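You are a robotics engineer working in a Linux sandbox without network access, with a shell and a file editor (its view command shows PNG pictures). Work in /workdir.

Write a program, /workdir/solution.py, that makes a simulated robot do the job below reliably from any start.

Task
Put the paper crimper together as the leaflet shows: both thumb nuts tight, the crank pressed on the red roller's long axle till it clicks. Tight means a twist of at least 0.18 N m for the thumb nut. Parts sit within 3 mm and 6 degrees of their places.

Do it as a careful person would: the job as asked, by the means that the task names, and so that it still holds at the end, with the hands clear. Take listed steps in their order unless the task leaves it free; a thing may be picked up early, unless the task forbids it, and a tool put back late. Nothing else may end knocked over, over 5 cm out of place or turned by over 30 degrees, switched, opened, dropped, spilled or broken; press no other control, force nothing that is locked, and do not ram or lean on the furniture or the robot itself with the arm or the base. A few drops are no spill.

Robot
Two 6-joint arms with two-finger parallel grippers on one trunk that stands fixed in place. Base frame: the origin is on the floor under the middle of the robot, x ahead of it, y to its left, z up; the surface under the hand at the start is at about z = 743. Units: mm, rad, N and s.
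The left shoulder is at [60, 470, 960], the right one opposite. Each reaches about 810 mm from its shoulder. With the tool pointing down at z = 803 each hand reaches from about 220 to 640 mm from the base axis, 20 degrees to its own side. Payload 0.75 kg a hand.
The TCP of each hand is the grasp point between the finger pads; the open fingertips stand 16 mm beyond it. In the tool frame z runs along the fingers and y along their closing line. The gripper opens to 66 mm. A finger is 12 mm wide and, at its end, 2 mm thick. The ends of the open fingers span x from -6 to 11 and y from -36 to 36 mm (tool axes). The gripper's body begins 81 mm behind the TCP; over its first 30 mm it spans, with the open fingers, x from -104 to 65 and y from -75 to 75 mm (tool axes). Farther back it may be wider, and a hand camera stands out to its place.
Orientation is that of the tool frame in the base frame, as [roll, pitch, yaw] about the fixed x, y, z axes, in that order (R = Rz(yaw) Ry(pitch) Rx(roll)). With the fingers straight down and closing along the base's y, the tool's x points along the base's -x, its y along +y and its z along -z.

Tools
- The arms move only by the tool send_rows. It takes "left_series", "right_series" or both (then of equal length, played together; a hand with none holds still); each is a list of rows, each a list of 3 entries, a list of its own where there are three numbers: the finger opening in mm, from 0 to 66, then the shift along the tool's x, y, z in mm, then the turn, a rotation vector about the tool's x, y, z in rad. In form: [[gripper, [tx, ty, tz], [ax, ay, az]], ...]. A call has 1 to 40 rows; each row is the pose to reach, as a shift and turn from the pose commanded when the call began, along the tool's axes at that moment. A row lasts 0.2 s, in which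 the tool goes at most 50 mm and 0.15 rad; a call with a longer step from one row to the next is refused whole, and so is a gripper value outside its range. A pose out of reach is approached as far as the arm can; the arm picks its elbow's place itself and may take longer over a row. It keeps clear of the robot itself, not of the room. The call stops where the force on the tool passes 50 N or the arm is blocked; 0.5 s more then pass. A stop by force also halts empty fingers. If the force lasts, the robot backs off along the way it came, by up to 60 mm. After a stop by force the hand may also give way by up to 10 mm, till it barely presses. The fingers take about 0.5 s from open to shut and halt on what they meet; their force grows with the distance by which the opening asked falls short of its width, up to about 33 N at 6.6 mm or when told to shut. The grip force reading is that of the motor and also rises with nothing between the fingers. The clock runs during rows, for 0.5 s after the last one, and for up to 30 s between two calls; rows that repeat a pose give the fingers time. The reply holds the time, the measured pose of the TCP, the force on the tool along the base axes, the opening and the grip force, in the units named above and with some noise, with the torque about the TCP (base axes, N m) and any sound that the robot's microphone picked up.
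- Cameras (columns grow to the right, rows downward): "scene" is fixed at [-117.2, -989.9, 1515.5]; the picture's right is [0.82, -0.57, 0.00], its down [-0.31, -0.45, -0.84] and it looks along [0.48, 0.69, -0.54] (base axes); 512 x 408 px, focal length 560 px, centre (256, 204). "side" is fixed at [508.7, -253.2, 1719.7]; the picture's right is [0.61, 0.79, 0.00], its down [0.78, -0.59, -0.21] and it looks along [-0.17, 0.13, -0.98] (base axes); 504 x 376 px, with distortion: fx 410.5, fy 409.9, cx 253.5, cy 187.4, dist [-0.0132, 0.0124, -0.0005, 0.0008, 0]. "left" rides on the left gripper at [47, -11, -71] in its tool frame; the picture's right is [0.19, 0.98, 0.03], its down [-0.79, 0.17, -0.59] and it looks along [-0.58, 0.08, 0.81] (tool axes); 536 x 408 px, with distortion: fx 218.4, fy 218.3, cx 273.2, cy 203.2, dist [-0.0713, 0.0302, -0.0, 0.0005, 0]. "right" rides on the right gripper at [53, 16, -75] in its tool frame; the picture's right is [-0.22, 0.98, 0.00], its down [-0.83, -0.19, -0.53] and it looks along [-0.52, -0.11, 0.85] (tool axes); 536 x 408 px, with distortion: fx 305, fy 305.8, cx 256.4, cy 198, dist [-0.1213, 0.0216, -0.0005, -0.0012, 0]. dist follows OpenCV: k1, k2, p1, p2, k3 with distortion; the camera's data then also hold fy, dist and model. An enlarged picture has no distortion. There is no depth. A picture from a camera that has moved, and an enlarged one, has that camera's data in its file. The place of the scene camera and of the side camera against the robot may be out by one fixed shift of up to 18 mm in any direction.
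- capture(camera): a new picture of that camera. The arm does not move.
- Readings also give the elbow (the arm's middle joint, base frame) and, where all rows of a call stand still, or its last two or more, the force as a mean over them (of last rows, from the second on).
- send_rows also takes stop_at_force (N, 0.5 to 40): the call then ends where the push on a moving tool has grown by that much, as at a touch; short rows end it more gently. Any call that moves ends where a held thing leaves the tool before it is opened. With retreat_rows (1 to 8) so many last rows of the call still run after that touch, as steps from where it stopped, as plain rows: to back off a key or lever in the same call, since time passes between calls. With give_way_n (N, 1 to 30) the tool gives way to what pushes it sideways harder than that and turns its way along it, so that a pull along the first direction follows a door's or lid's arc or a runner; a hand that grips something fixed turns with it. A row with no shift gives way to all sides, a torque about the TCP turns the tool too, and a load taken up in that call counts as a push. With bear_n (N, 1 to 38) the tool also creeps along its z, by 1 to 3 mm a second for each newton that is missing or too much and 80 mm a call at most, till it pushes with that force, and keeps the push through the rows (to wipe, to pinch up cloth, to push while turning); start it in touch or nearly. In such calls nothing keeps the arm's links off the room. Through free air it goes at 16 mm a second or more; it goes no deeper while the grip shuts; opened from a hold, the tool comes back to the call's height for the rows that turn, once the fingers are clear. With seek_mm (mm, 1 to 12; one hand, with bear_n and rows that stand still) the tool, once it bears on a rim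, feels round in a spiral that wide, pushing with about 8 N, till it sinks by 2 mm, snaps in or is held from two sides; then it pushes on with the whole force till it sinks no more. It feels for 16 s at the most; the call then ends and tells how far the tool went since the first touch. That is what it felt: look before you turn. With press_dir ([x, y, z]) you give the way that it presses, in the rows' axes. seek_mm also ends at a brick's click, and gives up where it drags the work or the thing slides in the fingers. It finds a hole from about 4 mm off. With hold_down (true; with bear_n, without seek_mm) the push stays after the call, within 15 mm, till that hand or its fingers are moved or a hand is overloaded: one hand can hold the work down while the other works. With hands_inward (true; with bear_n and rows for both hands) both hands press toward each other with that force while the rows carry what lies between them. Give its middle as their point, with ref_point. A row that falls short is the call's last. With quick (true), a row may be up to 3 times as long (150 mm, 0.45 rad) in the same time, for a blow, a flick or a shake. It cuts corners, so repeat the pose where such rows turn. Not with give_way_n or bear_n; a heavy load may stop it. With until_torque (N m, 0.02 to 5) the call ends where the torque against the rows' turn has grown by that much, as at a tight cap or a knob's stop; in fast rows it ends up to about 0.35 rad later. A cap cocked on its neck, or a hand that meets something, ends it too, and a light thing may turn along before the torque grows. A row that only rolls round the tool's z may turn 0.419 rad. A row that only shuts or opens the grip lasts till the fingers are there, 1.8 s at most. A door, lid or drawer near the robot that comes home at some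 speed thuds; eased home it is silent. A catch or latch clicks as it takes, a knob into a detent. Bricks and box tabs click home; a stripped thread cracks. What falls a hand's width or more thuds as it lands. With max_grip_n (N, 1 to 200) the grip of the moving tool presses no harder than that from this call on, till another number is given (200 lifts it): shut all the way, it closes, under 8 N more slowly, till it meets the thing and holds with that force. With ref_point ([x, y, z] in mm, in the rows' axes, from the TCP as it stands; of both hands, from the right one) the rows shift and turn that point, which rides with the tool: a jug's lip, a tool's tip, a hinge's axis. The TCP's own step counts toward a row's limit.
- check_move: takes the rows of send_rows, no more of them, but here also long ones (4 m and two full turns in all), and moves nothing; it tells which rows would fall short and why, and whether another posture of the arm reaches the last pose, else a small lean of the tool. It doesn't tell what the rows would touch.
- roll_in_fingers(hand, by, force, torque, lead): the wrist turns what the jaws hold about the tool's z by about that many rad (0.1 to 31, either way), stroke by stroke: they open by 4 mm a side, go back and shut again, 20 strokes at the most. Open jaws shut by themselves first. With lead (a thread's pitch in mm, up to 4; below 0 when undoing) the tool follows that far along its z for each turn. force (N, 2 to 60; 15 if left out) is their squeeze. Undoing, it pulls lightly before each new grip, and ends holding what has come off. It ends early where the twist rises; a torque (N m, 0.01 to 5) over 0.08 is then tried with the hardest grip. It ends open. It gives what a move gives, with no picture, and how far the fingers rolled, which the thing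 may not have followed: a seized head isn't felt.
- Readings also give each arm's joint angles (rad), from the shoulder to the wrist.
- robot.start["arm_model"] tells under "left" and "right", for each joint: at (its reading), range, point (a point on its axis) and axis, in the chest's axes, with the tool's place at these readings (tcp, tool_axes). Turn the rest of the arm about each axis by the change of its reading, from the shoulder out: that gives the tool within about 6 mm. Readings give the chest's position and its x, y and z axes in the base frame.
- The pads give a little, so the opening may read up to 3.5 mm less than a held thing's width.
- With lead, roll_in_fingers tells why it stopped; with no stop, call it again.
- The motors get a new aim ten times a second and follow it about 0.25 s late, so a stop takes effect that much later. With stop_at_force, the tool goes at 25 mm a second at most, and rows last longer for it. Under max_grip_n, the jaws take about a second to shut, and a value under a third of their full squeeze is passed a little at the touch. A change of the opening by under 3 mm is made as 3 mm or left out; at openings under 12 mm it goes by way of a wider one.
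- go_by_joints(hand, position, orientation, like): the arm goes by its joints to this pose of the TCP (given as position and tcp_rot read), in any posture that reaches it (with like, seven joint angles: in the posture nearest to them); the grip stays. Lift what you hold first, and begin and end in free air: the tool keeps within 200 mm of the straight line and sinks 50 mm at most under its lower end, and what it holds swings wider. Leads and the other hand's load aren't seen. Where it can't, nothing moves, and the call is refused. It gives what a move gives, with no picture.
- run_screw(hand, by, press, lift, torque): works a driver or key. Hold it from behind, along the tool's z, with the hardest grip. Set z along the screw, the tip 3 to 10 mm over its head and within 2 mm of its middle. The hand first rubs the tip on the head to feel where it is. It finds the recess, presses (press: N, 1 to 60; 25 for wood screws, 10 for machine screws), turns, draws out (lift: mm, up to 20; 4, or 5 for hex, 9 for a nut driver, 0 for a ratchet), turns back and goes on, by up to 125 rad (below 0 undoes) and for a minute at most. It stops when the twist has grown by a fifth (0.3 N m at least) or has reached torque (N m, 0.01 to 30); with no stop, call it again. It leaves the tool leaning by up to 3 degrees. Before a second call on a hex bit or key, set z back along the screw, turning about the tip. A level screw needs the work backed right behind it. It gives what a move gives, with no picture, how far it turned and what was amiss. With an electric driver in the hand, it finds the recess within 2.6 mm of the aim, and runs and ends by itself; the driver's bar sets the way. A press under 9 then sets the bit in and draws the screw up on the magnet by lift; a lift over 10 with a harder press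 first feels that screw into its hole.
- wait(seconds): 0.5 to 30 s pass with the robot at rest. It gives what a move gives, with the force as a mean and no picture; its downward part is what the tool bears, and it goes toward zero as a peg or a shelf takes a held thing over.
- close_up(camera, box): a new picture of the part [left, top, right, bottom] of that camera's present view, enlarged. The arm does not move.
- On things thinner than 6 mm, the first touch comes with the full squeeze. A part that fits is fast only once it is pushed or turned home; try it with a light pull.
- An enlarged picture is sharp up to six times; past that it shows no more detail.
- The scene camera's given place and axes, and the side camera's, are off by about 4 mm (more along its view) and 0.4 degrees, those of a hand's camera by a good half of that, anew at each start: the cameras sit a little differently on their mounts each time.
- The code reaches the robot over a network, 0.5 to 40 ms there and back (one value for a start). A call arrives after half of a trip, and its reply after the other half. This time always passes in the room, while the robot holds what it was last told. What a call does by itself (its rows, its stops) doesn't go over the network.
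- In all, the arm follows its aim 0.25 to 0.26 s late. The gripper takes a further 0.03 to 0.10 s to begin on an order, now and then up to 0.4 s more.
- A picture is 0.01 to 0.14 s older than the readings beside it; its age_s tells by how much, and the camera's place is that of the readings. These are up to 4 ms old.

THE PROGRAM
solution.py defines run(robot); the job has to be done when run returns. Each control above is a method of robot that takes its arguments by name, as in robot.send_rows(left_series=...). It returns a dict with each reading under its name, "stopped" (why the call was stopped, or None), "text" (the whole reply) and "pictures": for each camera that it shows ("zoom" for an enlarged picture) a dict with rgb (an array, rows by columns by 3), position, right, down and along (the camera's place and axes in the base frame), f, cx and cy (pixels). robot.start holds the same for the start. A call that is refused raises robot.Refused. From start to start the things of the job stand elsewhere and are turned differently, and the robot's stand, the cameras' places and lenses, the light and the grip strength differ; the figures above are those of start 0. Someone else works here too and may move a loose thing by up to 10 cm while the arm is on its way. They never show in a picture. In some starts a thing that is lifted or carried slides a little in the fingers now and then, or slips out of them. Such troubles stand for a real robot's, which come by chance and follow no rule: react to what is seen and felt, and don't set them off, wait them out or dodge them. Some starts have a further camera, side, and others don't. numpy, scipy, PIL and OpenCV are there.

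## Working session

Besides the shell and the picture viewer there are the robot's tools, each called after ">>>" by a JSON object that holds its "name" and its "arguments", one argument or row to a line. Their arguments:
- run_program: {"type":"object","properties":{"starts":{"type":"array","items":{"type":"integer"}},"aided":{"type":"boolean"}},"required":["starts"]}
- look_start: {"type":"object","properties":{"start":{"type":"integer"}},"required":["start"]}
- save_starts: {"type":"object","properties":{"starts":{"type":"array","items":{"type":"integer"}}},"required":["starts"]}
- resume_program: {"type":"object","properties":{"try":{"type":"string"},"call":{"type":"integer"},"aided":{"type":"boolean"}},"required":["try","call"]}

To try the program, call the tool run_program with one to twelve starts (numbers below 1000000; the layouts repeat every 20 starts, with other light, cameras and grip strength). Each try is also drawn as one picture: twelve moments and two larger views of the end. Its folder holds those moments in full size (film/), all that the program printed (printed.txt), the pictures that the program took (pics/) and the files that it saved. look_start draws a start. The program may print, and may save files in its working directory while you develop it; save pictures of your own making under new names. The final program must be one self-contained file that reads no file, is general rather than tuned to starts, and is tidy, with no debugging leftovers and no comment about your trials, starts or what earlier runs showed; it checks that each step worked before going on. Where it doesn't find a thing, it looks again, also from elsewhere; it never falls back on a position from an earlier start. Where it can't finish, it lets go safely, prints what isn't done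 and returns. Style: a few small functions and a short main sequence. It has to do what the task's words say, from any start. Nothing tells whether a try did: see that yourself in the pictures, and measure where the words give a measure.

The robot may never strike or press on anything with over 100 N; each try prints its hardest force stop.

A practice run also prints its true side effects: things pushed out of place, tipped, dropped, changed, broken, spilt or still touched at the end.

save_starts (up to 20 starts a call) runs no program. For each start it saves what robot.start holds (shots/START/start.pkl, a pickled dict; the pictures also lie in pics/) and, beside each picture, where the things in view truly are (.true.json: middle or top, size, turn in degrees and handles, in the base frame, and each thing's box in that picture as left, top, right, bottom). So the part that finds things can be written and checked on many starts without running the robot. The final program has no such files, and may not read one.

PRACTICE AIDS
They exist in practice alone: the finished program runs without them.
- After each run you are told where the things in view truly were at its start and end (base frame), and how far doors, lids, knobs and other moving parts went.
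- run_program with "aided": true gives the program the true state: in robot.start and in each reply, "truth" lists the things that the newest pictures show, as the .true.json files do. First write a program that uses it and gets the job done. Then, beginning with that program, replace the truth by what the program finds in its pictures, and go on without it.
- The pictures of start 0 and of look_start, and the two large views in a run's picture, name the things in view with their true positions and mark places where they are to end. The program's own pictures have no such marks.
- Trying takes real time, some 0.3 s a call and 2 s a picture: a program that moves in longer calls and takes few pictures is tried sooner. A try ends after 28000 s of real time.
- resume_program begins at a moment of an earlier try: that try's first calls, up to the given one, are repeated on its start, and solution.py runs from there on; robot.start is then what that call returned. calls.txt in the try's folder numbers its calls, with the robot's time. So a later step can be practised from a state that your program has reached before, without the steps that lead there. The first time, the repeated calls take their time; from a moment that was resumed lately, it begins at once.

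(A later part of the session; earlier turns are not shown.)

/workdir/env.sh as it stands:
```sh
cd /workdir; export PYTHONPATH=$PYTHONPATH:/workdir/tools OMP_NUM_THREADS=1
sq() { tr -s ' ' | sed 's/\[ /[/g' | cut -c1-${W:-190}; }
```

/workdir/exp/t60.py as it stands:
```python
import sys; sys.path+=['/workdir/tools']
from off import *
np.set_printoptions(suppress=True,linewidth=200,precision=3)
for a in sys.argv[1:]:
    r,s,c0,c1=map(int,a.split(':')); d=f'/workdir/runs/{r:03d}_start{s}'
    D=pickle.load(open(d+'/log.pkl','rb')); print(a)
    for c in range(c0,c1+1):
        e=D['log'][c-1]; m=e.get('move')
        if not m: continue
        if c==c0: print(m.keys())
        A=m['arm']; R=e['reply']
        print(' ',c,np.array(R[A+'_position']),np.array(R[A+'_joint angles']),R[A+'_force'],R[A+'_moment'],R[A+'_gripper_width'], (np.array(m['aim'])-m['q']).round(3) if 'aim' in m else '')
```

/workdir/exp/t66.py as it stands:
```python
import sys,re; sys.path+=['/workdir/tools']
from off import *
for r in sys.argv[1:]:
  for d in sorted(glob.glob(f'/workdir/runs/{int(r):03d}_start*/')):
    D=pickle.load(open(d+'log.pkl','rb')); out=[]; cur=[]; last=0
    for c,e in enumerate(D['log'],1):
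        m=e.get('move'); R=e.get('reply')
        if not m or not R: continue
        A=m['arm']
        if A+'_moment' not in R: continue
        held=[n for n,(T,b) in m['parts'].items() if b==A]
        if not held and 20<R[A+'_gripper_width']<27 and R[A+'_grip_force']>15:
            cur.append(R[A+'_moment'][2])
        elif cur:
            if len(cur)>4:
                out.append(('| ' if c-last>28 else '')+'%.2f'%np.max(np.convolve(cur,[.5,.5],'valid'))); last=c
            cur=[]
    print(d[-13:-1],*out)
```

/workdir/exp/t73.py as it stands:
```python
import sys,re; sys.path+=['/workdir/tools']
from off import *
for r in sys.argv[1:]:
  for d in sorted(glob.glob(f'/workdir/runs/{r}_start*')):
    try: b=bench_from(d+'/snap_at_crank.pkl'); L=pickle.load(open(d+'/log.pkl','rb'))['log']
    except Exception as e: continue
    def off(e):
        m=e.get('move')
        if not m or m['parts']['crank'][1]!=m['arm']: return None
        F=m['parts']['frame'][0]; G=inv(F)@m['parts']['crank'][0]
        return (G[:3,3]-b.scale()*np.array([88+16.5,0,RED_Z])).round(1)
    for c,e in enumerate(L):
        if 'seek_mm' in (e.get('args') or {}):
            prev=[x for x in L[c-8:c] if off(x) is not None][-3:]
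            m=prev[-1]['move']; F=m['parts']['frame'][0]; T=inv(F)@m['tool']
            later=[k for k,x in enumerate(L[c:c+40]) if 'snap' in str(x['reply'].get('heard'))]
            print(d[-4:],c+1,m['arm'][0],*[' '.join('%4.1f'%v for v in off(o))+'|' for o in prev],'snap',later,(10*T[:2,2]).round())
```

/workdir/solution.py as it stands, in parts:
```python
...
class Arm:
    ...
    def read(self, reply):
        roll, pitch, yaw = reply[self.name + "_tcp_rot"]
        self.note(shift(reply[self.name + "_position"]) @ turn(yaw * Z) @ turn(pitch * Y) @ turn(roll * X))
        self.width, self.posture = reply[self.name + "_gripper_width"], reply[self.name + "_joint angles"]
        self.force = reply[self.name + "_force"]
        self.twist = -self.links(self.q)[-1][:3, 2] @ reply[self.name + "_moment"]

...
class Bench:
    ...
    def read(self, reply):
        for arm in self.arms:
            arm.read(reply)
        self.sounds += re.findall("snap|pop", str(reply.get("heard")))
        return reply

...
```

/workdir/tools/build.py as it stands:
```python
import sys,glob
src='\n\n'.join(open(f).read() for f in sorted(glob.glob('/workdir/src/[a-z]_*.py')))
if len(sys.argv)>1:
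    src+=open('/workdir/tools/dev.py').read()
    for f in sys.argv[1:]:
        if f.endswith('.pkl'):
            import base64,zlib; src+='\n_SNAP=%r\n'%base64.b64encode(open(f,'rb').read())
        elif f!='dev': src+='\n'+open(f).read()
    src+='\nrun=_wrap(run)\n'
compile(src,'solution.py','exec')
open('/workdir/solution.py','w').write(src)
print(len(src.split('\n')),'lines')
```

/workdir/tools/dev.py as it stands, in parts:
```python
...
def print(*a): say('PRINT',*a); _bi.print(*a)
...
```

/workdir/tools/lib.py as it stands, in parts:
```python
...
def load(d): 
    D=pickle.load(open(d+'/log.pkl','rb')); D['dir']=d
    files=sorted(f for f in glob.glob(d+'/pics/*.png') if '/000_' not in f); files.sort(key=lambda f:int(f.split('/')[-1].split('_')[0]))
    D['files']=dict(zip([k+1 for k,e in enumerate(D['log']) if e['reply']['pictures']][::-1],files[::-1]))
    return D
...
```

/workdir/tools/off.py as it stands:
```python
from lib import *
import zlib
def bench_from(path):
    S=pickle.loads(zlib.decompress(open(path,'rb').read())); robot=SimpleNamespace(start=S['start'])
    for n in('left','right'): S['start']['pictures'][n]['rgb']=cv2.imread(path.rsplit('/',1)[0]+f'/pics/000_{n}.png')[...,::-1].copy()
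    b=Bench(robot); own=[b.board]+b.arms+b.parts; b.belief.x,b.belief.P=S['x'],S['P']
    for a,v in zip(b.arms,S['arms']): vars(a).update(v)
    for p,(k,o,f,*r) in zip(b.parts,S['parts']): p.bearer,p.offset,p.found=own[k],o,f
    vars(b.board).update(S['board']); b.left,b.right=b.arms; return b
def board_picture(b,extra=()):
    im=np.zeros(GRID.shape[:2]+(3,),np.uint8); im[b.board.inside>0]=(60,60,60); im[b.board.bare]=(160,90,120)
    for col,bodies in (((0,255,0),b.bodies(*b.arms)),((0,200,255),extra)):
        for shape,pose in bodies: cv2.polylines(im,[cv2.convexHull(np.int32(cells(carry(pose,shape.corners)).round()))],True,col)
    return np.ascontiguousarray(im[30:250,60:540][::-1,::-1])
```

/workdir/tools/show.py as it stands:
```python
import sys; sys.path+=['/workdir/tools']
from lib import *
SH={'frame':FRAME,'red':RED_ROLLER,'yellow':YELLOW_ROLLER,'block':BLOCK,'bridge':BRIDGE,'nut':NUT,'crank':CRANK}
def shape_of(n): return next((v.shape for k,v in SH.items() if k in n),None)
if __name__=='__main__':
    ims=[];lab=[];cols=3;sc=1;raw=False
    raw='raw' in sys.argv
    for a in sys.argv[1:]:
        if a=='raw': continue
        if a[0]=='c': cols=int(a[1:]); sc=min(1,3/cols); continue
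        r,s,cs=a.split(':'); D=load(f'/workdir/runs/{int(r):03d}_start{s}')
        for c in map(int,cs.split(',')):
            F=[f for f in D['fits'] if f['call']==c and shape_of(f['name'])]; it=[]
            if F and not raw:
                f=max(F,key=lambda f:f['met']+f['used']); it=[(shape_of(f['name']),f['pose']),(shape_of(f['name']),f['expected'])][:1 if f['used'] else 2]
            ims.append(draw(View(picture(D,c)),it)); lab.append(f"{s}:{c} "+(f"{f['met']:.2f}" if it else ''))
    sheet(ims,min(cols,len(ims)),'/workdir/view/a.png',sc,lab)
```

>>> {"name": "run_program", "arguments": {
  "starts": [1042,1045,1046,1047,1048,1049,1050,1051,1053,1055,1056,1058]
}}

```text
start 1042: the program ran to its end; ended at 1166 s after 754 calls; force stops 0; side effects: none; picture: runs/053_start1042/film.png
truly, at the start (base frame, mm): crimper frame middle [368.0, -196.0, 812.0], turned 56.0 degrees; red fluted roller middle [379.0, 205.0, 761.0], turned -3.0 degrees; yellow fluted roller middle [467.0, 199.0, 761.0], turned 33.0 degrees; bearing block middle [541.0, -27.0, 758.0], turned -132.0 degrees; bearing block middle [237.0, -268.0, 758.0], turned 114.0 degrees; top bridge middle [471.0, -264.0, 758.0], turned 91.0 degrees; thumb nut middle [300.0, 47.0, 753.0], turned -45.0 degrees; thumb nut middle [260.0, -153.0, 753.0], turned -111.0 degrees; hand crank middle [537.0, 182.0, 755.0], turned 141.0 degrees; purple project board middle [427.0, -32.0, 745.0], turned -100.0 degrees
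truly, at the end (base frame, mm): crimper frame middle [305.0, -94.0, 812.0], turned 113.0 degrees; red fluted roller middle [301.0, -86.0, 799.0], turned 23.0 degrees; yellow fluted roller middle [305.0, -94.0, 828.0], turned -157.0 degrees; bearing block middle [281.0, -35.0, 844.0], turned -67.0 degrees; bearing block middle [330.0, -154.0, 844.0], turned 113.0 degrees; top bridge middle [305.0, -94.0, 861.0], turned 113.0 degrees; thumb nut middle [341.0, -149.0, 871.0], turned -149.0 degrees; thumb nut middle [269.0, -39.0, 871.0], turned 124.0 degrees; hand crank middle [272.0, -1.0, 783.0], turned 23.0 degrees

start 1045: the program ran to its end; ended at 1266 s after 813 calls; force stops 0; side effects: none; picture: runs/053_start1045/film.png
truly, at the start (base frame, mm): crimper frame middle [449.0, -101.0, 811.0], turned 59.0 degrees; red fluted roller middle [456.0, 128.0, 761.0], turned -8.0 degrees; yellow fluted roller middle [541.0, 116.0, 761.0], turned 57.0 degrees; bearing block middle [333.0, 28.0, 748.0], turned -177.0 degrees; bearing block middle [453.0, -399.0, 759.0], turned -36.0 degrees; top bridge middle [526.0, -337.0, 759.0], turned -104.0 degrees; thumb nut middle [326.0, -360.0, 754.0], turned -70.0 degrees; thumb nut middle [465.0, -337.0, 754.0], turned 172.0 degrees; hand crank middle [626.0, 106.0, 756.0], turned 92.0 degrees; purple project board middle [487.0, -104.0, 747.0], turned -104.0 degrees; crimper leaflet middle [757.0, -224.0, 871.0], turned -102.0 degrees
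truly, at the end (base frame, mm): crimper frame middle [407.0, -111.0, 811.0], turned 119.0 degrees; red fluted roller middle [402.0, -102.0, 798.0], turned 29.0 degrees; yellow fluted roller middle [407.0, -111.0, 826.0], turned 29.0 degrees; bearing block middle [437.0, -165.0, 841.0], turned -61.0 degrees; bearing block middle [376.0, -56.0, 841.0], turned -61.0 degrees; top bridge middle [407.0, -111.0, 858.0], turned -61.0 degrees; thumb nut middle [367.0, -62.0, 868.0], turned -94.0 degrees; thumb nut middle [447.0, -160.0, 868.0], turned 139.0 degrees; hand crank middle [346.0, -34.0, 802.0], turned -151.0 degrees
Trouble: the left arm stopped: stopped in row 5 (left hand): the held thing left the tool; the commanded pose is now the measured one
Trouble: the left arm stopped: out of reach

start 1046: the program ran to its end; ended at 1324 s after 860 calls; force stops 0; side effects: none; picture: runs/053_start1046/film.png
truly, at the start (base frame, mm): crimper frame middle [433.0, -115.0, 823.0], turned 126.0 degrees; red fluted roller middle [355.0, 117.0, 773.0], turned -3.0 degrees; yellow fluted roller middle [442.0, 113.0, 773.0], turned -10.0 degrees; bearing block middle [271.0, -367.0, 770.0], turned 85.0 degrees; bearing block middle [381.0, -338.0, 770.0], turned 148.0 degrees; top bridge middle [484.0, -325.0, 770.0], turned 96.0 degrees; thumb nut middle [240.0, -267.0, 765.0], turned -179.0 degrees; thumb nut middle [232.0, -343.0, 765.0], turned 53.0 degrees; hand crank middle [518.0, 84.0, 767.0], turned 90.0 degrees; purple project board middle [406.0, -114.0, 758.0], turned -99.0 degrees; crimper leaflet middle [737.0, -120.0, 882.0], turned -93.0 degrees
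truly, at the end (base frame, mm): crimper frame middle [312.0, -90.0, 823.0], turned 97.0 degrees; red fluted roller middle [311.0, -81.0, 810.0], turned 7.0 degrees; yellow fluted roller middle [313.0, -91.0, 839.0], turned -173.0 degrees; bearing block middle [305.0, -28.0, 854.0], turned 97.0 degrees; bearing block middle [320.0, -153.0, 854.0], turned 97.0 degrees; top bridge middle [312.0, -90.0, 871.0], turned 97.0 degrees; thumb nut middle [331.0, -152.0, 881.0], turned 78.0 degrees; thumb nut middle [294.0, -29.0, 881.0], turned 55.0 degrees; hand crank middle [305.0, 7.0, 794.0], turned 7.0 degrees
Trouble: the second block isn't where it was

start 1047: the program ran to its end; ended at 1181 s after 773 calls; force stops 0; side effects: none; picture: runs/053_start1047/film.png
truly, at the start (base frame, mm): crimper frame middle [525.0, 29.0, 820.0], turned 91.0 degrees; red fluted roller middle [338.0, 153.0, 770.0], turned 20.0 degrees; yellow fluted roller middle [418.0, 184.0, 770.0], turned 14.0 degrees; bearing block middle [449.0, -179.0, 768.0], turned -170.0 degrees; bearing block middle [522.0, -150.0, 768.0], turned -101.0 degrees; top bridge middle [595.0, -228.0, 767.0], turned 109.0 degrees; thumb nut middle [590.0, -108.0, 763.0], turned -47.0 degrees; thumb nut middle [366.0, -192.0, 763.0], turned -155.0 degrees; hand crank middle [523.0, 211.0, 765.0], turned -128.0 degrees; purple project board middle [475.0, -35.0, 756.0], turned -75.0 degrees
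truly, at the end (base frame, mm): crimper frame middle [374.0, -24.0, 820.0], turned 116.0 degrees; red fluted roller middle [371.0, -16.0, 807.0], turned 26.0 degrees; yellow fluted roller middle [374.0, -24.0, 835.0], turned -154.0 degrees; bearing block middle [401.0, -80.0, 850.0], turned 116.0 degrees; bearing block middle [347.0, 32.0, 850.0], turned -64.0 degrees; top bridge middle [374.0, -23.0, 867.0], turned 116.0 degrees; thumb nut middle [337.0, 28.0, 877.0], turned -61.0 degrees; thumb nut middle [412.0, -75.0, 877.0], turned -138.0 degrees; hand crank middle [332.0, 62.0, 791.0], turned -151.0 degrees

start 1048: the program ran to its end; ended at 1308 s after 820 calls; force stops 0; side effects: none; picture: runs/053_start1048/film.png
truly, at the start (base frame, mm): crimper frame middle [414.0, -206.0, 815.0], turned 65.0 degrees; red fluted roller middle [367.0, 272.0, 763.0], turned 8.0 degrees; yellow fluted roller middle [456.0, 278.0, 763.0], turned 0.0 degrees; bearing block middle [589.0, -196.0, 761.0], turned -179.0 degrees; bearing block middle [506.0, -51.0, 761.0], turned 132.0 degrees; top bridge middle [533.0, -165.0, 760.0], turned 84.0 degrees; thumb nut middle [379.0, 16.0, 756.0], turned 57.0 degrees; thumb nut middle [302.0, -151.0, 756.0], turned -99.0 degrees; hand crank middle [537.0, 262.0, 757.0], turned 109.0 degrees; purple project board middle [448.0, 43.0, 748.0], turned -92.0 degrees
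truly, at the end (base frame, mm): crimper frame middle [348.0, -83.0, 815.0], turned 121.0 degrees; red fluted roller middle [343.0, -75.0, 802.0], turned 31.0 degrees; yellow fluted roller middle [348.0, -83.0, 831.0], turned 31.0 degrees; bearing block middle [315.0, -27.0, 847.0], turned 121.0 degrees; bearing block middle [381.0, -138.0, 847.0], turned 121.0 degrees; top bridge middle [348.0, -82.0, 864.0], turned 121.0 degrees; thumb nut middle [304.0, -33.0, 875.0], turned -110.0 degrees; thumb nut middle [391.0, -132.0, 875.0], turned 3.0 degrees; hand crank middle [283.0, -5.0, 797.0], turned -149.0 degrees
Trouble: the left arm stopped: stopped in row 5 (left hand): the held thing left the tool; the commanded pose is now the measured one
Trouble: the left arm stopped: stopped in row 5 (left hand): the held thing left the tool; the commanded pose is now the measured one
Trouble: the yellow roller isn't where it was

start 1049: the program ran to its end; ended at 1275 s after 833 calls; force stops 0; side effects: none; picture: runs/053_start1049/film.png
truly, at the start (base frame, mm): crimper frame middle [453.0, -51.0, 815.0], turned -12.0 degrees; red fluted roller middle [377.0, 222.0, 765.0], turned 19.0 degrees; yellow fluted roller middle [292.0, 202.0, 765.0], turned 22.0 degrees; bearing block middle [349.0, -300.0, 762.0], turned 73.0 degrees; bearing block middle [477.0, -177.0, 762.0], turned -39.0 degrees; top bridge middle [528.0, -214.0, 762.0], turned -83.0 degrees; thumb nut middle [294.0, -115.0, 757.0], turned 127.0 degrees; thumb nut middle [346.0, -213.0, 757.0], turned -124.0 degrees; hand crank middle [470.0, 252.0, 759.0], turned 70.0 degrees; purple project board middle [405.0, -7.0, 750.0], turned -83.0 degrees; crimper leaflet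 middle [682.0, 58.0, 874.0], turned -81.0 degrees
truly, at the end (base frame, mm): crimper frame middle [335.0, -30.0, 815.0], turned 105.0 degrees; red fluted roller middle [333.0, -21.0, 802.0], turned 15.0 degrees; yellow fluted roller middle [335.0, -30.0, 831.0], turned 15.0 degrees; bearing block middle [352.0, -91.0, 846.0], turned 105.0 degrees; bearing block middle [319.0, 31.0, 846.0], turned -75.0 degrees; top bridge middle [334.0, -29.0, 863.0], turned -75.0 degrees; thumb nut middle [307.0, 28.0, 874.0], turned 169.0 degrees; thumb nut middle [363.0, -88.0, 874.0], turned -129.0 degrees; hand crank middle [295.0, 60.0, 806.0], turned -165.0 degrees

start 1050: the program ran to its end; ended at 1178 s after 758 calls; force stops 0; side effects: none; picture: runs/053_start1050/film.png
truly, at the start (base frame, mm): crimper frame middle [532.0, -105.0, 805.0], turned -34.0 degrees; red fluted roller middle [433.0, 169.0, 755.0], turned -1.0 degrees; yellow fluted roller middle [520.0, 167.0, 755.0], turned -7.0 degrees; bearing block middle [482.0, -375.0, 753.0], turned 144.0 degrees; bearing block middle [370.0, -83.0, 753.0], turned -168.0 degrees; top bridge middle [539.0, -284.0, 749.0], turned 16.0 degrees; thumb nut middle [571.0, -29.0, 747.0], turned -48.0 degrees; thumb nut middle [320.0, -367.0, 747.0], turned 112.0 degrees; hand crank middle [628.0, 154.0, 749.0], turned -134.0 degrees; purple project board middle [490.0, -62.0, 740.0], turned -97.0 degrees
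truly, at the end (base frame, mm): crimper frame middle [360.0, -200.0, 805.0], turned 102.0 degrees; red fluted roller middle [358.0, -191.0, 793.0], turned 12.0 degrees; yellow fluted roller middle [359.0, -200.0, 821.0], turned -168.0 degrees; bearing block middle [347.0, -138.0, 837.0], turned 102.0 degrees; bearing block middle [373.0, -262.0, 837.0], turned -78.0 degrees; top bridge middle [360.0, -201.0, 854.0], turned 102.0 degrees; thumb nut middle [336.0, -141.0, 864.0], turned 15.0 degrees; thumb nut middle [384.0, -260.0, 864.0], turned -165.0 degrees; hand crank middle [325.0, -107.0, 786.0], turned -168.0 degrees

start 1051: the program ran to its end; ended at 1180 s after 768 calls; force stops 0; side effects: none; picture: runs/053_start1051/film.png
truly, at the start (base frame, mm): crimper frame middle [541.0, -9.0, 805.0], turned -64.0 degrees; red fluted roller middle [329.0, 211.0, 754.0], turned 13.0 degrees; yellow fluted roller middle [413.0, 235.0, 754.0], turned 10.0 degrees; bearing block middle [440.0, -4.0, 752.0], turned 174.0 degrees; bearing block middle [645.0, -230.0, 752.0], turned -69.0 degrees; top bridge middle [584.0, -215.0, 749.0], turned 51.0 degrees; thumb nut middle [299.0, 55.0, 747.0], turned -62.0 degrees; thumb nut middle [363.0, -229.0, 747.0], turned 89.0 degrees; hand crank middle [499.0, 268.0, 748.0], turned 148.0 degrees; purple project board middle [452.0, 6.0, 739.0], turned -80.0 degrees
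truly, at the end (base frame, mm): crimper frame middle [348.0, -81.0, 805.0], turned 100.0 degrees; red fluted roller middle [346.0, -72.0, 792.0], turned 10.0 degrees; yellow fluted roller middle [348.0, -80.0, 821.0], turned -170.0 degrees; bearing block middle [337.0, -18.0, 836.0], turned -80.0 degrees; bearing block middle [358.0, -144.0, 836.0], turned -80.0 degrees; top bridge middle [348.0, -80.0, 853.0], turned 100.0 degrees; thumb nut middle [326.0, -20.0, 864.0], turned -60.0 degrees; thumb nut middle [370.0, -141.0, 864.0], turned 80.0 degrees; hand crank middle [333.0, 16.0, 776.0], turned 9.0 degrees

start 1053: the program ran to its end; ended at 1329 s after 856 calls; force stops 0; side effects: none; picture: runs/053_start1053/film.png
truly, at the start (base frame, mm): crimper frame middle [468.0, -23.0, 810.0], turned -83.0 degrees; red fluted roller middle [351.0, 267.0, 759.0], turned 14.0 degrees; yellow fluted roller middle [437.0, 287.0, 759.0], turned 7.0 degrees; bearing block middle [445.0, 107.0, 756.0], turned 122.0 degrees; bearing block middle [378.0, -46.0, 756.0], turned 42.0 degrees; top bridge middle [570.0, -178.0, 756.0], turned 105.0 degrees; thumb nut middle [376.0, -284.0, 751.0], turned -101.0 degrees; thumb nut middle [560.0, -46.0, 751.0], turned 4.0 degrees; hand crank middle [524.0, 316.0, 753.0], turned 97.0 degrees; purple project board middle [464.0, 54.0, 743.0], turned -83.0 degrees
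truly, at the end (base frame, mm): crimper frame middle [335.0, 90.0, 810.0], turned 102.0 degrees; red fluted roller middle [333.0, 99.0, 797.0], turned 12.0 degrees; yellow fluted roller middle [335.0, 89.0, 826.0], turned -168.0 degrees; bearing block middle [321.0, 153.0, 842.0], turned 102.0 degrees; bearing block middle [348.0, 26.0, 842.0], turned -78.0 degrees; top bridge middle [335.0, 90.0, 859.0], turned 102.0 degrees; thumb nut middle [309.0, 150.0, 870.0], turned -26.0 degrees; thumb nut middle [360.0, 29.0, 870.0], turned 92.0 degrees; hand crank middle [297.0, 183.0, 797.0], turned -168.0 degrees

start 1055: the program ran to its end; ended at 1420 s after 906 calls; force stops 0; side effects: none; picture: runs/053_start1055/film.png
truly, at the start (base frame, mm): crimper frame middle [507.0, -47.0, 808.0], turned -76.0 degrees; red fluted roller middle [305.0, 144.0, 756.0], turned 10.0 degrees; yellow fluted roller middle [393.0, 159.0, 756.0], turned 2.0 degrees; bearing block middle [381.0, 27.0, 754.0], turned 84.0 degrees; bearing block middle [420.0, -93.0, 754.0], turned 159.0 degrees; top bridge middle [531.0, -281.0, 753.0], turned -84.0 degrees; thumb nut middle [445.0, -223.0, 748.0], turned -97.0 degrees; thumb nut middle [392.0, -201.0, 748.0], turned -146.0 degrees; hand crank middle [477.0, 155.0, 750.0], turned -140.0 degrees; purple project board middle [407.0, -79.0, 741.0], turned -87.0 degrees; crimper leaflet middle [727.0, -53.0, 865.0], turned -99.0 degrees
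truly, at the end (base frame, mm): crimper frame middle [418.0, -103.0, 808.0], turned 126.0 degrees; red fluted roller middle [412.0, -96.0, 795.0], turned 36.0 degrees; yellow fluted roller middle [417.0, -103.0, 825.0], turned 36.0 degrees; bearing block middle [379.0, -50.0, 841.0], turned 126.0 degrees; bearing block middle [456.0, -157.0, 841.0], turned 126.0 degrees; top bridge middle [417.0, -103.0, 858.0], turned -54.0 degrees; thumb nut middle [370.0, -57.0, 869.0], turned 136.0 degrees; thumb nut middle [466.0, -150.0, 869.0], turned -169.0 degrees; hand crank middle [346.0, -31.0, 790.0], turned -144.0 degrees
Trouble: the right arm stopped: stopped in row 1 (right hand): the held thing left the tool; the commanded pose is now the measured one

start 1056: the program ran to its end; ended at 1079 s after 703 calls; force stops 0; side effects: none; picture: runs/053_start1056/film.png
truly, at the start (base frame, mm): crimper frame middle [317.0, -143.0, 805.0], turned -155.0 degrees; red fluted roller middle [287.0, 31.0, 757.0], turned -10.0 degrees; yellow fluted roller middle [370.0, 19.0, 757.0], turned -65.0 degrees; bearing block middle [425.0, -478.0, 743.0], turned 40.0 degrees; bearing block middle [248.0, -292.0, 754.0], turned -1.0 degrees; top bridge middle [343.0, -409.0, 754.0], turned -89.0 degrees; thumb nut middle [429.0, -277.0, 749.0], turned 175.0 degrees; thumb nut middle [417.0, -392.0, 749.0], turned -142.0 degrees; hand crank middle [448.0, -18.0, 751.0], turned 10.0 degrees; purple project board middle [315.0, -196.0, 742.0], turned -104.0 degrees; crimper leaflet middle [624.0, -205.0, 867.0], turned -106.0 degrees
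truly, at the end (base frame, mm): crimper frame middle [313.0, -120.0, 805.0], turned -106.0 degrees; red fluted roller middle [311.0, -129.0, 793.0], turned 164.0 degrees; yellow fluted roller middle [313.0, -120.0, 820.0], turned -16.0 degrees; bearing block middle [296.0, -179.0, 835.0], turned -106.0 degrees; top bridge middle [313.0, -121.0, 852.0], turned -106.0 degrees; thumb nut middle [307.0, -182.0, 862.0], turned -161.0 degrees; thumb nut middle [319.0, -58.0, 862.0], turned -84.0 degrees; hand crank middle [302.0, -215.0, 788.0], turned -16.0 degrees; purple project board middle [315.0, -196.0, 742.0], turned -104.0 degrees

start 1058: the program ran to its end; ended at 1306 s after 845 calls; force stops 0; side effects: none; picture: runs/053_start1058/film.png
truly, at the start (base frame, mm): crimper frame middle [464.0, -39.0, 821.0], turned -88.0 degrees; red fluted roller middle [437.0, 198.0, 769.0], turned -6.0 degrees; yellow fluted roller middle [527.0, 190.0, 769.0], turned -62.0 degrees; bearing block middle [610.0, 15.0, 766.0], turned -79.0 degrees; bearing block middle [565.0, -14.0, 766.0], turned 61.0 degrees; top bridge middle [525.0, -298.0, 766.0], turned -83.0 degrees; thumb nut middle [321.0, -115.0, 761.0], turned 122.0 degrees; thumb nut middle [375.0, -24.0, 761.0], turned -30.0 degrees; hand crank middle [623.0, 183.0, 763.0], turned 125.0 degrees; purple project board middle [479.0, -45.0, 753.0], turned -102.0 degrees
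truly, at the end (base frame, mm): crimper frame middle [431.0, -150.0, 821.0], turned 122.0 degrees; red fluted roller middle [425.0, -142.0, 808.0], turned 32.0 degrees; yellow fluted roller middle [431.0, -150.0, 837.0], turned -148.0 degrees; bearing block middle [465.0, -206.0, 853.0], turned -58.0 degrees; bearing block middle [396.0, -94.0, 853.0], turned -58.0 degrees; top bridge middle [430.0, -150.0, 871.0], turned 122.0 degrees; thumb nut middle [386.0, -100.0, 882.0], turned -153.0 degrees; thumb nut middle [475.0, -200.0, 882.0], turned 96.0 degrees; hand crank middle [363.0, -73.0, 807.0], turned -148.0 degrees
```

```bash
. /workdir/env.sh; cd /workdir; cp -r src src_053; python exp/t66.py 053; python exp/t73.py 053; for s in 1045 1048 1055; do echo == $s; tools/ev 053 $s | cut -c1-170 | grep -B3 -A2 -i "trouble\|thud" | grep -v MISSED; done; tools/lg 053 1056 | grep SITS | cut -c1-140; ls runs/053_start1056/film
```

```text
53_start1042 | 0.31 0.49 | 0.34 0.39 0.54 0.57
53_start1045 | 0.32 0.35 | 0.32 0.41 0.46 0.49
53_start1046 | 0.33 0.38 | 0.32 0.38 0.53 0.51
53_start1047 | 0.32 0.38 | 0.31 0.36 | 0.35 0.34
53_start1048 | 0.37 0.41 | 0.36 0.38 | 0.40 0.39
53_start1049 | 0.32 0.35 | 0.37 0.38 0.33 0.36
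53_start1050 | 0.31 0.36 | 0.34 0.37 0.39 0.38
53_start1051 | 0.38 0.41 | 0.33 0.41 0.44 0.38
53_start1053 | 0.34 0.36 | 0.32 0.41 0.42 0.32
53_start1055 | 0.36 0.46 | 0.34 0.41 0.56 0.53
53_start1056 | 0.34 0.38 | 0.34 0.45 0.48 0.38
53_start1058 | 0.33 0.31 | 0.32 0.33 0.34 0.33
1042 733 l  4.9 -0.0 -0.6|  0.6 -0.2  0.1| -3.0  0.4 -0.0| snap [0] [-5.  2.]
1045 792 l  5.1 -0.5  0.2|  1.4 -0.4 -0.4| -3.4 -0.2 -0.4| snap [0] [-5.  3.]
1046 839 l  6.2 -1.6 -0.3|  1.9 -0.3  0.3| -4.0  0.2 -0.4| snap [0] [-5.  0.]
1047 717 l  4.9  0.8 -0.6|  1.3 -0.1 -0.0| -3.9 -0.2 -0.4| snap [39] [-5.  2.]
1048 799 l  4.7  0.5 -0.0|  2.1  0.3 -0.5| -3.9  0.1 -1.3| snap [0] [-5. -2.]
1049 812 l  4.3 -0.9  0.3|  1.9  0.0 -0.1| -2.7  0.5  0.2| snap [0] [-3.  2.]
1050 737 l  4.2  0.1  0.1|  1.2  0.7  0.4| -2.7  0.2 -0.4| snap [0] [-6. -0.]
1051 747 l  4.8  0.7 -0.3|  1.4  0.1  0.1| -2.7  0.3 -0.5| snap [0] [-5.  2.]
1053 835 l  5.4 -0.7  2.5|  1.8 -0.0  0.1| -2.8 -0.5 -0.0| snap [0] [-4.  0.]
1055 885 l  5.8  0.3  0.3|  1.4  0.6 -0.3| -3.2 -0.1 -0.2| snap [0] [-5. -2.]
1056 682 r  5.0 -0.2 -0.9|  1.9  0.0 -0.4| -2.6 -0.1 -0.2| snap [0] [-5. -2.]
1058 824 l  5.0  0.5 -1.3|  0.8  0.0 -0.1| -2.9  0.1  0.5| snap [0] [-5.  0.]
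== 1045
[102] SLID [397 -49] 105
[112] PLAN red roller left [453.8 136.5 763.6] lean [-2.4 -9.6] [9.9 41.7] seat [397 -49]
[124] TEXT  5 (left hand): the held thing left the tool*
[126] PRINT Trouble: the left arm stopped:  5 (left hand): the held thing left the tool; the commanded pose is now the measured one
[144] PLAN red roller left [455.2 136.7 762.6] lean [-2.4 -9.6] [9.9 41.7] seat [397 -49]
[195] PLAN yellow roller left [536.4 115.9 764.2] lean [-22.4 0.7] [19.5 -0] seat [398 -51]
--
[564] PLAN second nut right [460.6 -338.6 754.3] lean [0 0] [0 0] seat [452 -147]
[717] PLAN crank left [608.6 87.5 756] lean [-28.5 -1.2] [-14.3 -24.7] place [525 200]
[732] TEXT left hand out of reach, approached as far as the arm can: row 2 (row 2: joint 2 at its end (1 is at the shoulder); short by 6.0 mm and 0.01 rad)
[734] PRINT Trouble: the left arm stopped: out of reach
[760] PLAN crank left [527.3 237.1 755.9] lean [-24.9 -13.8] [28.5 -12.8] seat [362 -40]
[792] TEXT : [0.2, -0.8, 0.1]|heard: snap| 2 (left hand): it sank and bears again, or is held from two sides*
== 1048
[123] PLAN red roller left [371.9 280.1 766.9] lean [-0.5 -19.5] [19.5 21.8] seat [353 -78]
[172] PLAN yellow roller left [460.1 276.5 767.2] lean [0.6 19.5] [19.5 -0] seat [354 -77]
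[183] TEXT  5 (left hand): the held thing left the tool*
[185] PRINT Trouble: the left arm stopped:  5 (left hand): the held thing left the tool; the commanded pose is now the measured one
[202] PLAN yellow roller left [470.8 220.9 774.9] up [0.1 0 1] lean [0.4 16.6] [19.5 -0] seat [354 -77]
[213] TEXT  5 (left hand): the held thing left the tool*
[215] PRINT Trouble: the left arm stopped:  5 (left hand): the held thing left the tool; the commanded pose is now the measured one
[232] PLAN yellow roller left [467.5 165.1 767.5] lean [-2.5 19.4] [19.5 -0] seat [354 -77]
[234] PRINT Trouble: the yellow roller isn't where it was
[251] PLAN yellow roller left [402.6 145.6 767.3] lean [-18.8 5.2] [19.5 -0] seat [354 -78]
== 1055
[422] PLAN second block left [379.3 20.9 751.5] lean [-9.8 1.2] [0 9.9] seat [465 61]
[469] PLAN bridge right [529.3 -289 751.9] lean [0.1 -20.1] [-19.5 -0] seat [450 -3]
[479] TEXT  1 (right hand): the held thing left the tool*
[481] PRINT Trouble: the right arm stopped:  1 (right hand): the held thing left the tool; the commanded pose is now the measured one
[496] PLAN bridge right [529.3 -290.7 751.7] lean [1 -20.1] [-19.5 -0] seat [450 -3]
[539] SLIDE [450 -3] 76 to [425 -100] 120 8
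[138] SITS red roller True let go at [-0.4 0.1 -0.6 -0.2 0.1 0.1] seen [-0.6 0.4 0.2 0. 0.4 -0.1]
[212] SITS yellow roller True let go at [0.2 -0. -0.4 -0. 0.2 -0.2] seen [0.9 -0.7 0.3 0. 0. 0.]
[283] SITS first block True let go at [0.6 -0.4 0.7 0.9 -0.2 0.1] seen [-0.1 -0.1 -0.5 0. 0.4 -0.2]
[331] SITS second block True let go at [0.1 1.3 -0.7 0.6 0. 0.1] seen [0.2 0.7 -0.4 -1. -0. -0.2]
[376] SITS bridge True let go at [0.4 -0.6 0.2 -0. 0.1 -0.2] seen [0.6 -0.4 0.8 0.2 -0.1 0.1]
[420] SITS first nut True let go at [0.2 -0. -0.2 -0.1 0.1 0.1] seen [0.5 -0.7 0.4 -0.3 -0.2 0.]
[491] SITS first nut True let go at [0.3 -0.2 0.2 0. -0.1 0.] seen [-0.4 -0.1 1.1 0.3 1. -0.]
[536] SITS second nut True let go at [0.3 0.1 0. 0.1 0.1 0.1] seen [-0.1 0.4 0.4 1.1 0.3 0.]
[607] SITS second nut True let go at [0.3 -0.3 0.1 -0. -0.1 0.] seen [-0.1 -0.4 0.9 -0.6 -0.1 -0.]
[640] SITS first nut True let go at [0. -0.1 0.1 -0. -0. -0.] seen [-0.6 0.1 1. 0.4 1.3 -0.]
[701] SITS crank True let go at [-0.8 0.4 -0.8 1.4 -1. -0.2] seen [0. 0.3 -0.3 -0. 0.5 0.1]
00_0s.png
01_44s.png
02_78s.png
03_114s.png
04_167s.png
05_243s.png
06_347s.png
07_477s.png
08_670s.png
09_789s.png
10_926s.png
11_1079s.png
```

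```bash
. /workdir/env.sh; cd /workdir; W=150 tools/lg 053 1045 112 125 | cut -c1-130; W=150 tools/lg 053 1048 172 184 | cut -c1-130;  W=150 tools/lg 053 1055 469 480 | cut -c1-130; python tools/show.py 53:1056:282,330,607,640 raw
```

```text
[112] rate red roller [64 1]
[112] PLAN red roller left [453.8 136.5 763.6] up [-0. 0. 1.] w 28.3 lean [-2.4 -9.6] [9.9 41.7] seat [397. -49.]
[114] saw red roller met 0.76 shown 0.83 chi 3 off [1.7 1.8 1. 0.1 -0.8 0.1]
[115] glide [0.4 0.7 -1.1 0.1 0.2 0.3] [-0. -0. 2.]
[116] saw red roller met 0.77 shown 0.83 chi 1 off [0.4 0.1 0.5 0.2 -0.6 0.1]
[117] glide [0.7 0.7 -0.8 0. 0.3 -0.1] [2. -0. 2.]
[118] glide [-0.6 -0.9 0.1 -0. -0.2 0.] [1. -1. 2.]
[119] glide [-0.4 -1.1 1.2 -0.1 -0. -0.1] [-3. 5. 2.]
[120] glide [0.9 1. -1.1 -0. -0. 0.] [1. -1. 3.]
[121] glide [-0.3 -0. -0.8 0. 0. 0.1] [2. -3. -3.]
[122] grip 27.4
[123] glide [-1.7 1.1 -4.8 0.2 0.4 0.1] [1. -2. -5.]
[124] TEXT stopped in row 5 (left hand): the held thing left the tool*
[125] anchor [-0.2 0.4 -0.8 0.1 -0. 0.] [0. -0. 1.]
[172] saw yellow roller met 0.65 shown 1.00 chi 1 off [-1.4 0.1 1.7 0. 0.3 0.1]
[172] PLAN yellow roller left [460.1 276.5 767.2] up [0. -0. 1.] w 29.4 lean [0.6 19.5] [19.5 -0.] seat [354. -77.]
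[174] saw yellow roller met 0.77 shown 0.68 chi 1 off [0.2 0.5 1.3 -0.1 -0.6 -0.1]
[175] glide [-0.1 0.8 -0.5 0.1 0.6 0.1] [-0. 0. 3.]
[176] saw yellow roller met 0.79 shown 0.70 chi 3 off [0.2 -0. 0.9 0. -0.7 0.1]
[177] glide [1.2 0. -1.5 -0.1 -0.1 0.4] [-2. 1. 2.]
[178] glide [-0.3 0.2 1.1 -0.1 -0.3 -0.1] [1. 1. 4.]
[179] glide [-1.2 -0.4 -1.1 -0.1 0.1 -0.3] [-6. 1. 3.]
[180] glide [-0.9 0.3 0.5 0.3 0.3 0.1] [-0. -1. -4.]
[181] grip 28.4
[182] glide [-1.5 -0.2 -1.8 -0.1 0.2 -0.2] [-0. -1. -5.]
[183] TEXT stopped in row 5 (left hand): the held thing left the tool*
[184] anchor [-0.1 0.1 -0.1 0.1 -0.1 0.] [1. -0. 1.]
[469] saw bridge met 0.87 shown 0.99 chi 1 off [-1.2 -3.5 1.8 -0.8 -0.1 -4.3]
[469] PLAN bridge right [529.3 -289. 751.9] up [0. -0. 1.] w 39.8 lean [0.1 -20.1] [-19.5 -0.] seat [450. -3.]
[471] saw bridge met 0.87 shown 0.80 chi 5 off [-1.1 0.4 -0.1 -0.1 0.4 -0.1]
[472] glide [-2.3 -1.4 -2.1 0.2 0.3 0.4] [-2. -2. 3.]
[473] saw bridge met 0.88 shown 0.78 chi 3 off [-0.1 0.2 -0.6 -0.1 0.1 -0.]
[474] glide [0.6 1.1 -0.3 -0.1 -0.2 -0.2] [-5. -1. 2.]
[475] glide [0.2 -0.3 -1.2 -0. -0. 0.2] [-2. 0. 2.]
[476] glide [0.6 0.1 0.6 0.2 -0.4 -0.1] [1. -1. 3.]
[477] grip 39.0
[478] glide [-0.1 -0.6 -2.2 -0. 0.1 -0.2] [1. 1. -4.]
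[479] TEXT stopped in row 1 (right hand): the held thing left the tool*
[480] anchor [-0.5 -0.9 -1. -0.2 0.1 0.] [2. 0. 2.]
```

View /workdir/view/a.png

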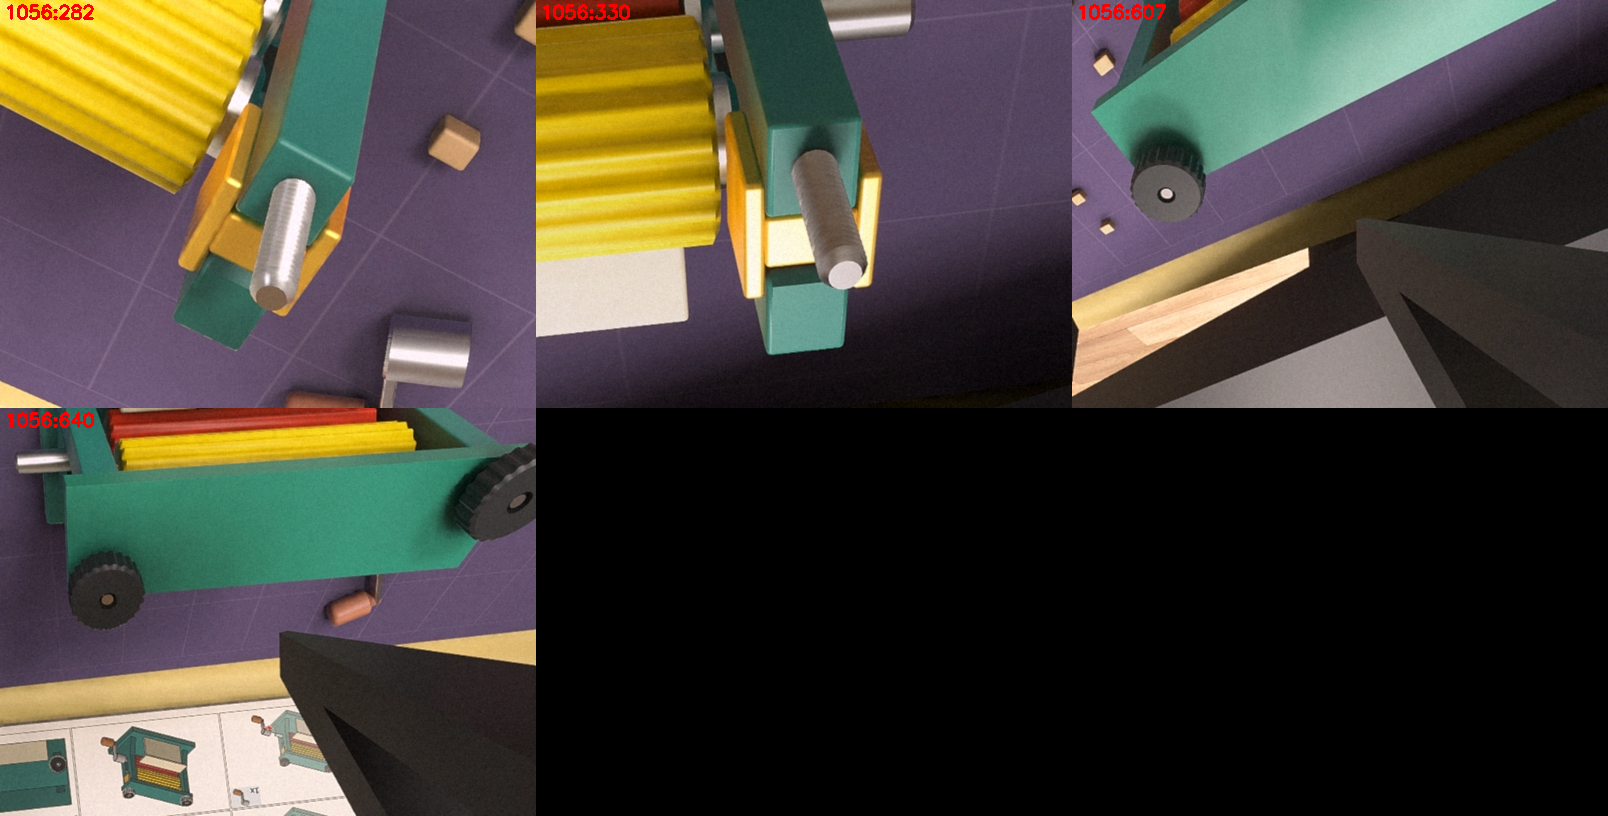

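```bash
. /workdir/env.sh; cd /workdir; W=150 tools/lg 053 1045 717 760 | cut -c1-130 | grep -v anchor; python exp/t60.py 53:1045:726:732 | cut -c1-200; python - <<'E'
import pickle
D=pickle.load(open('/workdir/runs/053_start1045/log.pkl','rb'))
print(D['start']['arm_model']['left']['range'])
print(D['log'][731]['reply']['text'][:420])
E
```

```text
[717] saw crank met 0.75 shown 1.00 chi 1 off [-0.8 -0.3 -0.5 -0.5 -0.3 -0.2]
[717] PLAN crank left [608.6 87.5 756.] up [0. 0. 1.] w 16.9 lean [-28.5 -1.2] [-14.3 -24.7] place [525. 200.]
[720] saw crank met 0.58 shown 1.00 chi 7 off [0.3 0. -2.1 -0.2 0.4 0.3]
[721] glide [-1.8 1. -1.1 -0.1 0.5 0.1] [-9. 8. 1.]
[722] saw crank met 0.64 shown 1.00 chi 5 off [0.7 -0.3 -1.1 -0.2 0. 0.4]
[723] glide [-0.3 0.1 -1.2 0.2 0.2 -0.1] [-10. 9. 3.]
[724] glide [-0.1 0.2 0.7 -0. -0.1 0.1] [1. -1. 3.]
[725] glide [0.6 0.7 -0.1 0.1 -0.2 0.3] [-8. 7. 3.]
[726] grip 16.0
[727] glide [0.2 -0.5 -5.5 0.3 0.4 -0.1] [2. -2. -5.]
[729] saw crank met 0.67 shown 0.91 chi 1 off [-0.1 1.5 4.9 -14.4 -3.1 -0.8]
[730] glide [-0.2 -0.9 2.7 -0.3 -0.4 0.2] [-10. 9. 2.]
[731] glide [-1.3 0.8 1.8 0.3 -0.5 -0.] [9. -9. 6.]
[732] TEXT left hand out of reach, approached as far as the arm can: row 2 (row 2: joint 2 at its end (1 is at the shoulder); shor
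[734] PRINT Trouble: the left arm stopped: out of reach
[736] grip 16.0
[737] glide [-3.8 2.4 -12. 0.8 1.2 -0.2] [2. -2. -5.]
[743] saw frame met 0.82 shown 0.49 chi 3 off [-1. -0. -0.2 -0.1 0.4 -0.]
[744] rate frame [84 2]
[748] saw crank met 0.71 shown 0.90 chi 18 off [-0.5 0.1 -2.7 5.3 -0.1 0.1]
[749] glide [-0.7 0.7 -3.4 0.1 0.4 0.1] [-9. 3. 2.]
[750] glide [1.5 -0.2 0.7 -0.1 -0.2 0.1] [-2. 1. 4.]
[751] glide [1.7 -0.3 4.5 -0.3 -0.2 0.2] [-6. 2. 10.]
[753] glide [0.4 0.4 0.5 -0.1 0.1 0.2] [1. -1. -2.]
[754] glide [-0.7 1.2 -3.1 -0.1 0.6 0.4] [4. -2. -4.]
[755] glide [-1.3 0.5 -1.9 0.3 0.2 0.1] [2. -1. -4.]
[757] saw crank met 0.73 shown 1.00 chi 1 off [0.4 0.5 0.8 0.3 0.3 -0.8]
[758] examine crank [522. 197. 756.] 0.69 1.00
[758] saw crank met 0.69 shown 1.00 chi 0 off [0. -0. 0.5 0.2 0.5 0.]
[760] saw crank met 0.72 shown 1.00 chi 1 off [-1.2 -0.4 1. -0.1 0.4 -0.7]
[760] PLAN crank left [527.3 237.1 755.9] up [-0. 0. 1.] w 17.0 lean [-24.9 -13.8] [28.5 -12.8] seat [362. -40.]
53:1045:726:732
dict_keys(['arm', 'a0', 'q0', 'aims', 'q', 'tool', 'lead', 'parts'])
  726 [599.4  84.5 765.1] [ 0.726  1.159  0.     0.714 -0.461  0.916 -2.176] [-8.5, 9.0, 2.5] [0.18, 0.04, 0.07] 16.0 
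  727 [599.8  84.1 804.7] [ 0.728  1.101  0.     0.691 -0.436  0.995 -2.224] [1.7, -2.1, -5.2] [-0.09, -0.13, -0.05] 16.0 
  728 [522.4 187.3 808.9] [ 0.733  0.909  0.     1.059 -0.541  1.312 -1.216] [8.3, -8.1, -4.3] [-0.19, -0.06, -0.08] 16.0 
  730 [524.5 187.  774.3] [ 0.7    1.227  0.     0.543 -0.433  1.691 -1.45 ] [-10.1, 9.3, 1.9] [-0.07, -0.14, -0.05] 16.0 
  731 [523.4 188.7 764.3] [ 0.702  1.237  0.     0.56  -0.44   1.672 -1.442] [9.2, -9.3, 5.9] [0.05, 0.17, 0.08] 16.0 
[[-3.05433, 3.05433], [-1.81514, 1.22173], [0.0, 0.0], [0.03491, 3.10669], [-3.05433, 3.05433], [-1.8326, 2.19911], [-3.05433, 3.05433]]
time_s: 1139.4
left_position: [523.4, 188.7, 764.3]
left_tcp_rot: [-2.854, -0.47, 0.9]
left_force: [10.2, -9.5, 3.4]
left_moment: [0.07, 0.12, 0.09]
left_gripper_width: 16.0
left_grip_force: 33.3
left_joint angles: [0.703, 1.234, 0.0, 0.567, -0.442, 1.667, -1.44]
left_elbow: [290.8, 274.0, 1002.9]
left hand out of reach, approached as far as the arm can: row 2 (row 2: joint 2 at its end (1 is at the shoulder); short 
```

```bash
. /workdir/env.sh; cd /workdir; diff -r src_045 src | grep '^>' | cut -c3-; python tools/build.py; python -m pyflakes solution.py 2>&1 | head; python -c "import ast;ast.parse(open('solution.py').read())"; awk 'length>120' solution.py | wc -l; grep -n "open(\|pickle\|imwrite\|truth\|print(" solution.py; sed -n 1,32p solution.py
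```

```text
BRIDGE_TOP, THREAD, PITCH = 120.8, 5.8, 0.95
    def close_in(self, pose, across, axis):
        """Comes up to a pose along the axis, always from the same side, till the hand arrives that near the axis."""
        for _ in range(8):
            self.glide(pose, 0.1)
            if norm(np.cross((self.pose() - pose)[:3, 3], axis)) < across:
                return
            self.glide(shift(5 * axis) @ pose, free=False)

STAND = Shape([box(BLACK, (-100, 180), (-650, 650), (600, 836))], 30), np.eye(4)
        self.snags = np.zeros((0, 3))  # Fingertips have set out for these points and not got there.
        return [STAND] + [(LEAFLET, pose) for pose in self.pose() @ self.feet @ shift(104, 0, 160)]
    """The room round an arm at that tool pose, and round its load (shapes with their poses against the tool).

    The robot keeps a hand as far from its own stand as if the fingers were wide open.
    """
    return min(clearance((arm.hand(OPEN), tool), [STAND]), *(clearance(body, scene) for body in bodies))
    arm.opening, snags = min(move.width + 2 * JAW_ROOM, OPEN), bench.board.snags
    bench.board.snags = np.vstack([snags, *fingertips(part.pose() @ move.grasp, [move.width + JAW_ROOM])])
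    expect((arm.pose() - tool)[2, 3] < 3, f"the fingers don't get round the {part.name}")
    bench.board.snags = snags
    def lowered(height):
        while height > -2:
            height = max(min(height, short()) - (4.5 if height > entry - 8 else 10), -2)
            if entry - 16 < height < entry - 4 or height == -2:
        return True

    def on_axle(insist):
        arm.close_in(tool_at(entry + 1.2), 0.85, frame.pose()[:3, 0])
        arm.glide(tool_at(entry - 3.5), 0.1, free=False)
        return (insist or short() < entry - 1.3) and (feel_on(bench, arm) or short() < 9)
    for attempt in range(5):
        if on_axle(attempt > 2) if part is bench.crank else lowered(short()):
    last, most, sliding_off = 0, 0, arm.width - 1.1
        if most > 0.31 or step > 8 and most < 0.1 or arm.aim[5] > 2.85 or arm.width < sliding_off:
        tool = shift(nut.pose()[:3, 3] + (13.5 + height) * Z) @ turn(np.pi * Y)
        return tool @ turn((-stroke - arm.angles(tool)[5]) * Z) @ shift(-1.2 * X)
    for _ in range(18):
        arm.settle(tool_at(0), 1.3, 1.5)
        sunk = THREAD if tight else PITCH * stroke / np.pi
        nut.offset[2, 3] = max(nut.offset[2, 3] - sunk, bench.scale() * (NUT.seats[0][2, 3] - THREAD))
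        arm.glide(placed(arm.pose(), arm.haven[:3, 3]), 0.4, free=False)
1838 lines
python3.13: No module named pyflakes
0
937:        def footprint(other):
941:            cv2.polylines(cv2.fillConvexPoly(free, footprint(part), 1), [footprint(part)], True, 1, 7)
944:                cv2.fillConvexPoly(free, footprint(other), 0)
1812:            print(f"Trouble: {trouble}")
1833:        print("Not fitted: " + ", ".join(part.name for part in to_do))
"""Assembles the paper crimper: rollers, bearing blocks, bridge, thumb nuts, crank.

Every part has a small solid model whose edges are fitted to the hand cameras' pictures. One Kalman filter turns
these fits into the parts' poses, the kit's size and the arms' own errors. Units: mm, rad, N.
"""
import itertools
import re
from contextlib import suppress
from dataclasses import dataclass
from functools import cached_property, lru_cache
from types import SimpleNamespace

import cv2
import numpy as np
from numpy.linalg import inv, norm
from scipy import ndimage
from scipy.spatial import ConvexHull

# ---------------------------------------------------------------------------------------------------- geometry

X, Y, Z = np.eye(3)


def unit(v):
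    return v / np.maximum(norm(v, axis=-1, keepdims=True), 1e-9)


def shift(*p):
    T = np.eye(4)
    T[:3, 3] = np.hstack(p)
    return T
```

```bash
. /workdir/env.sh; cd /workdir; python tools/build.py; cp solution.py old/solution_054.py; ls runs | tail -3; md5sum solution.py; grep -c "_G\[" solution.py
```

```text
1838 lines
053_start1055
053_start1056
053_start1058
585020f521f202707ddc863c5fd7e253  solution.py
0
```

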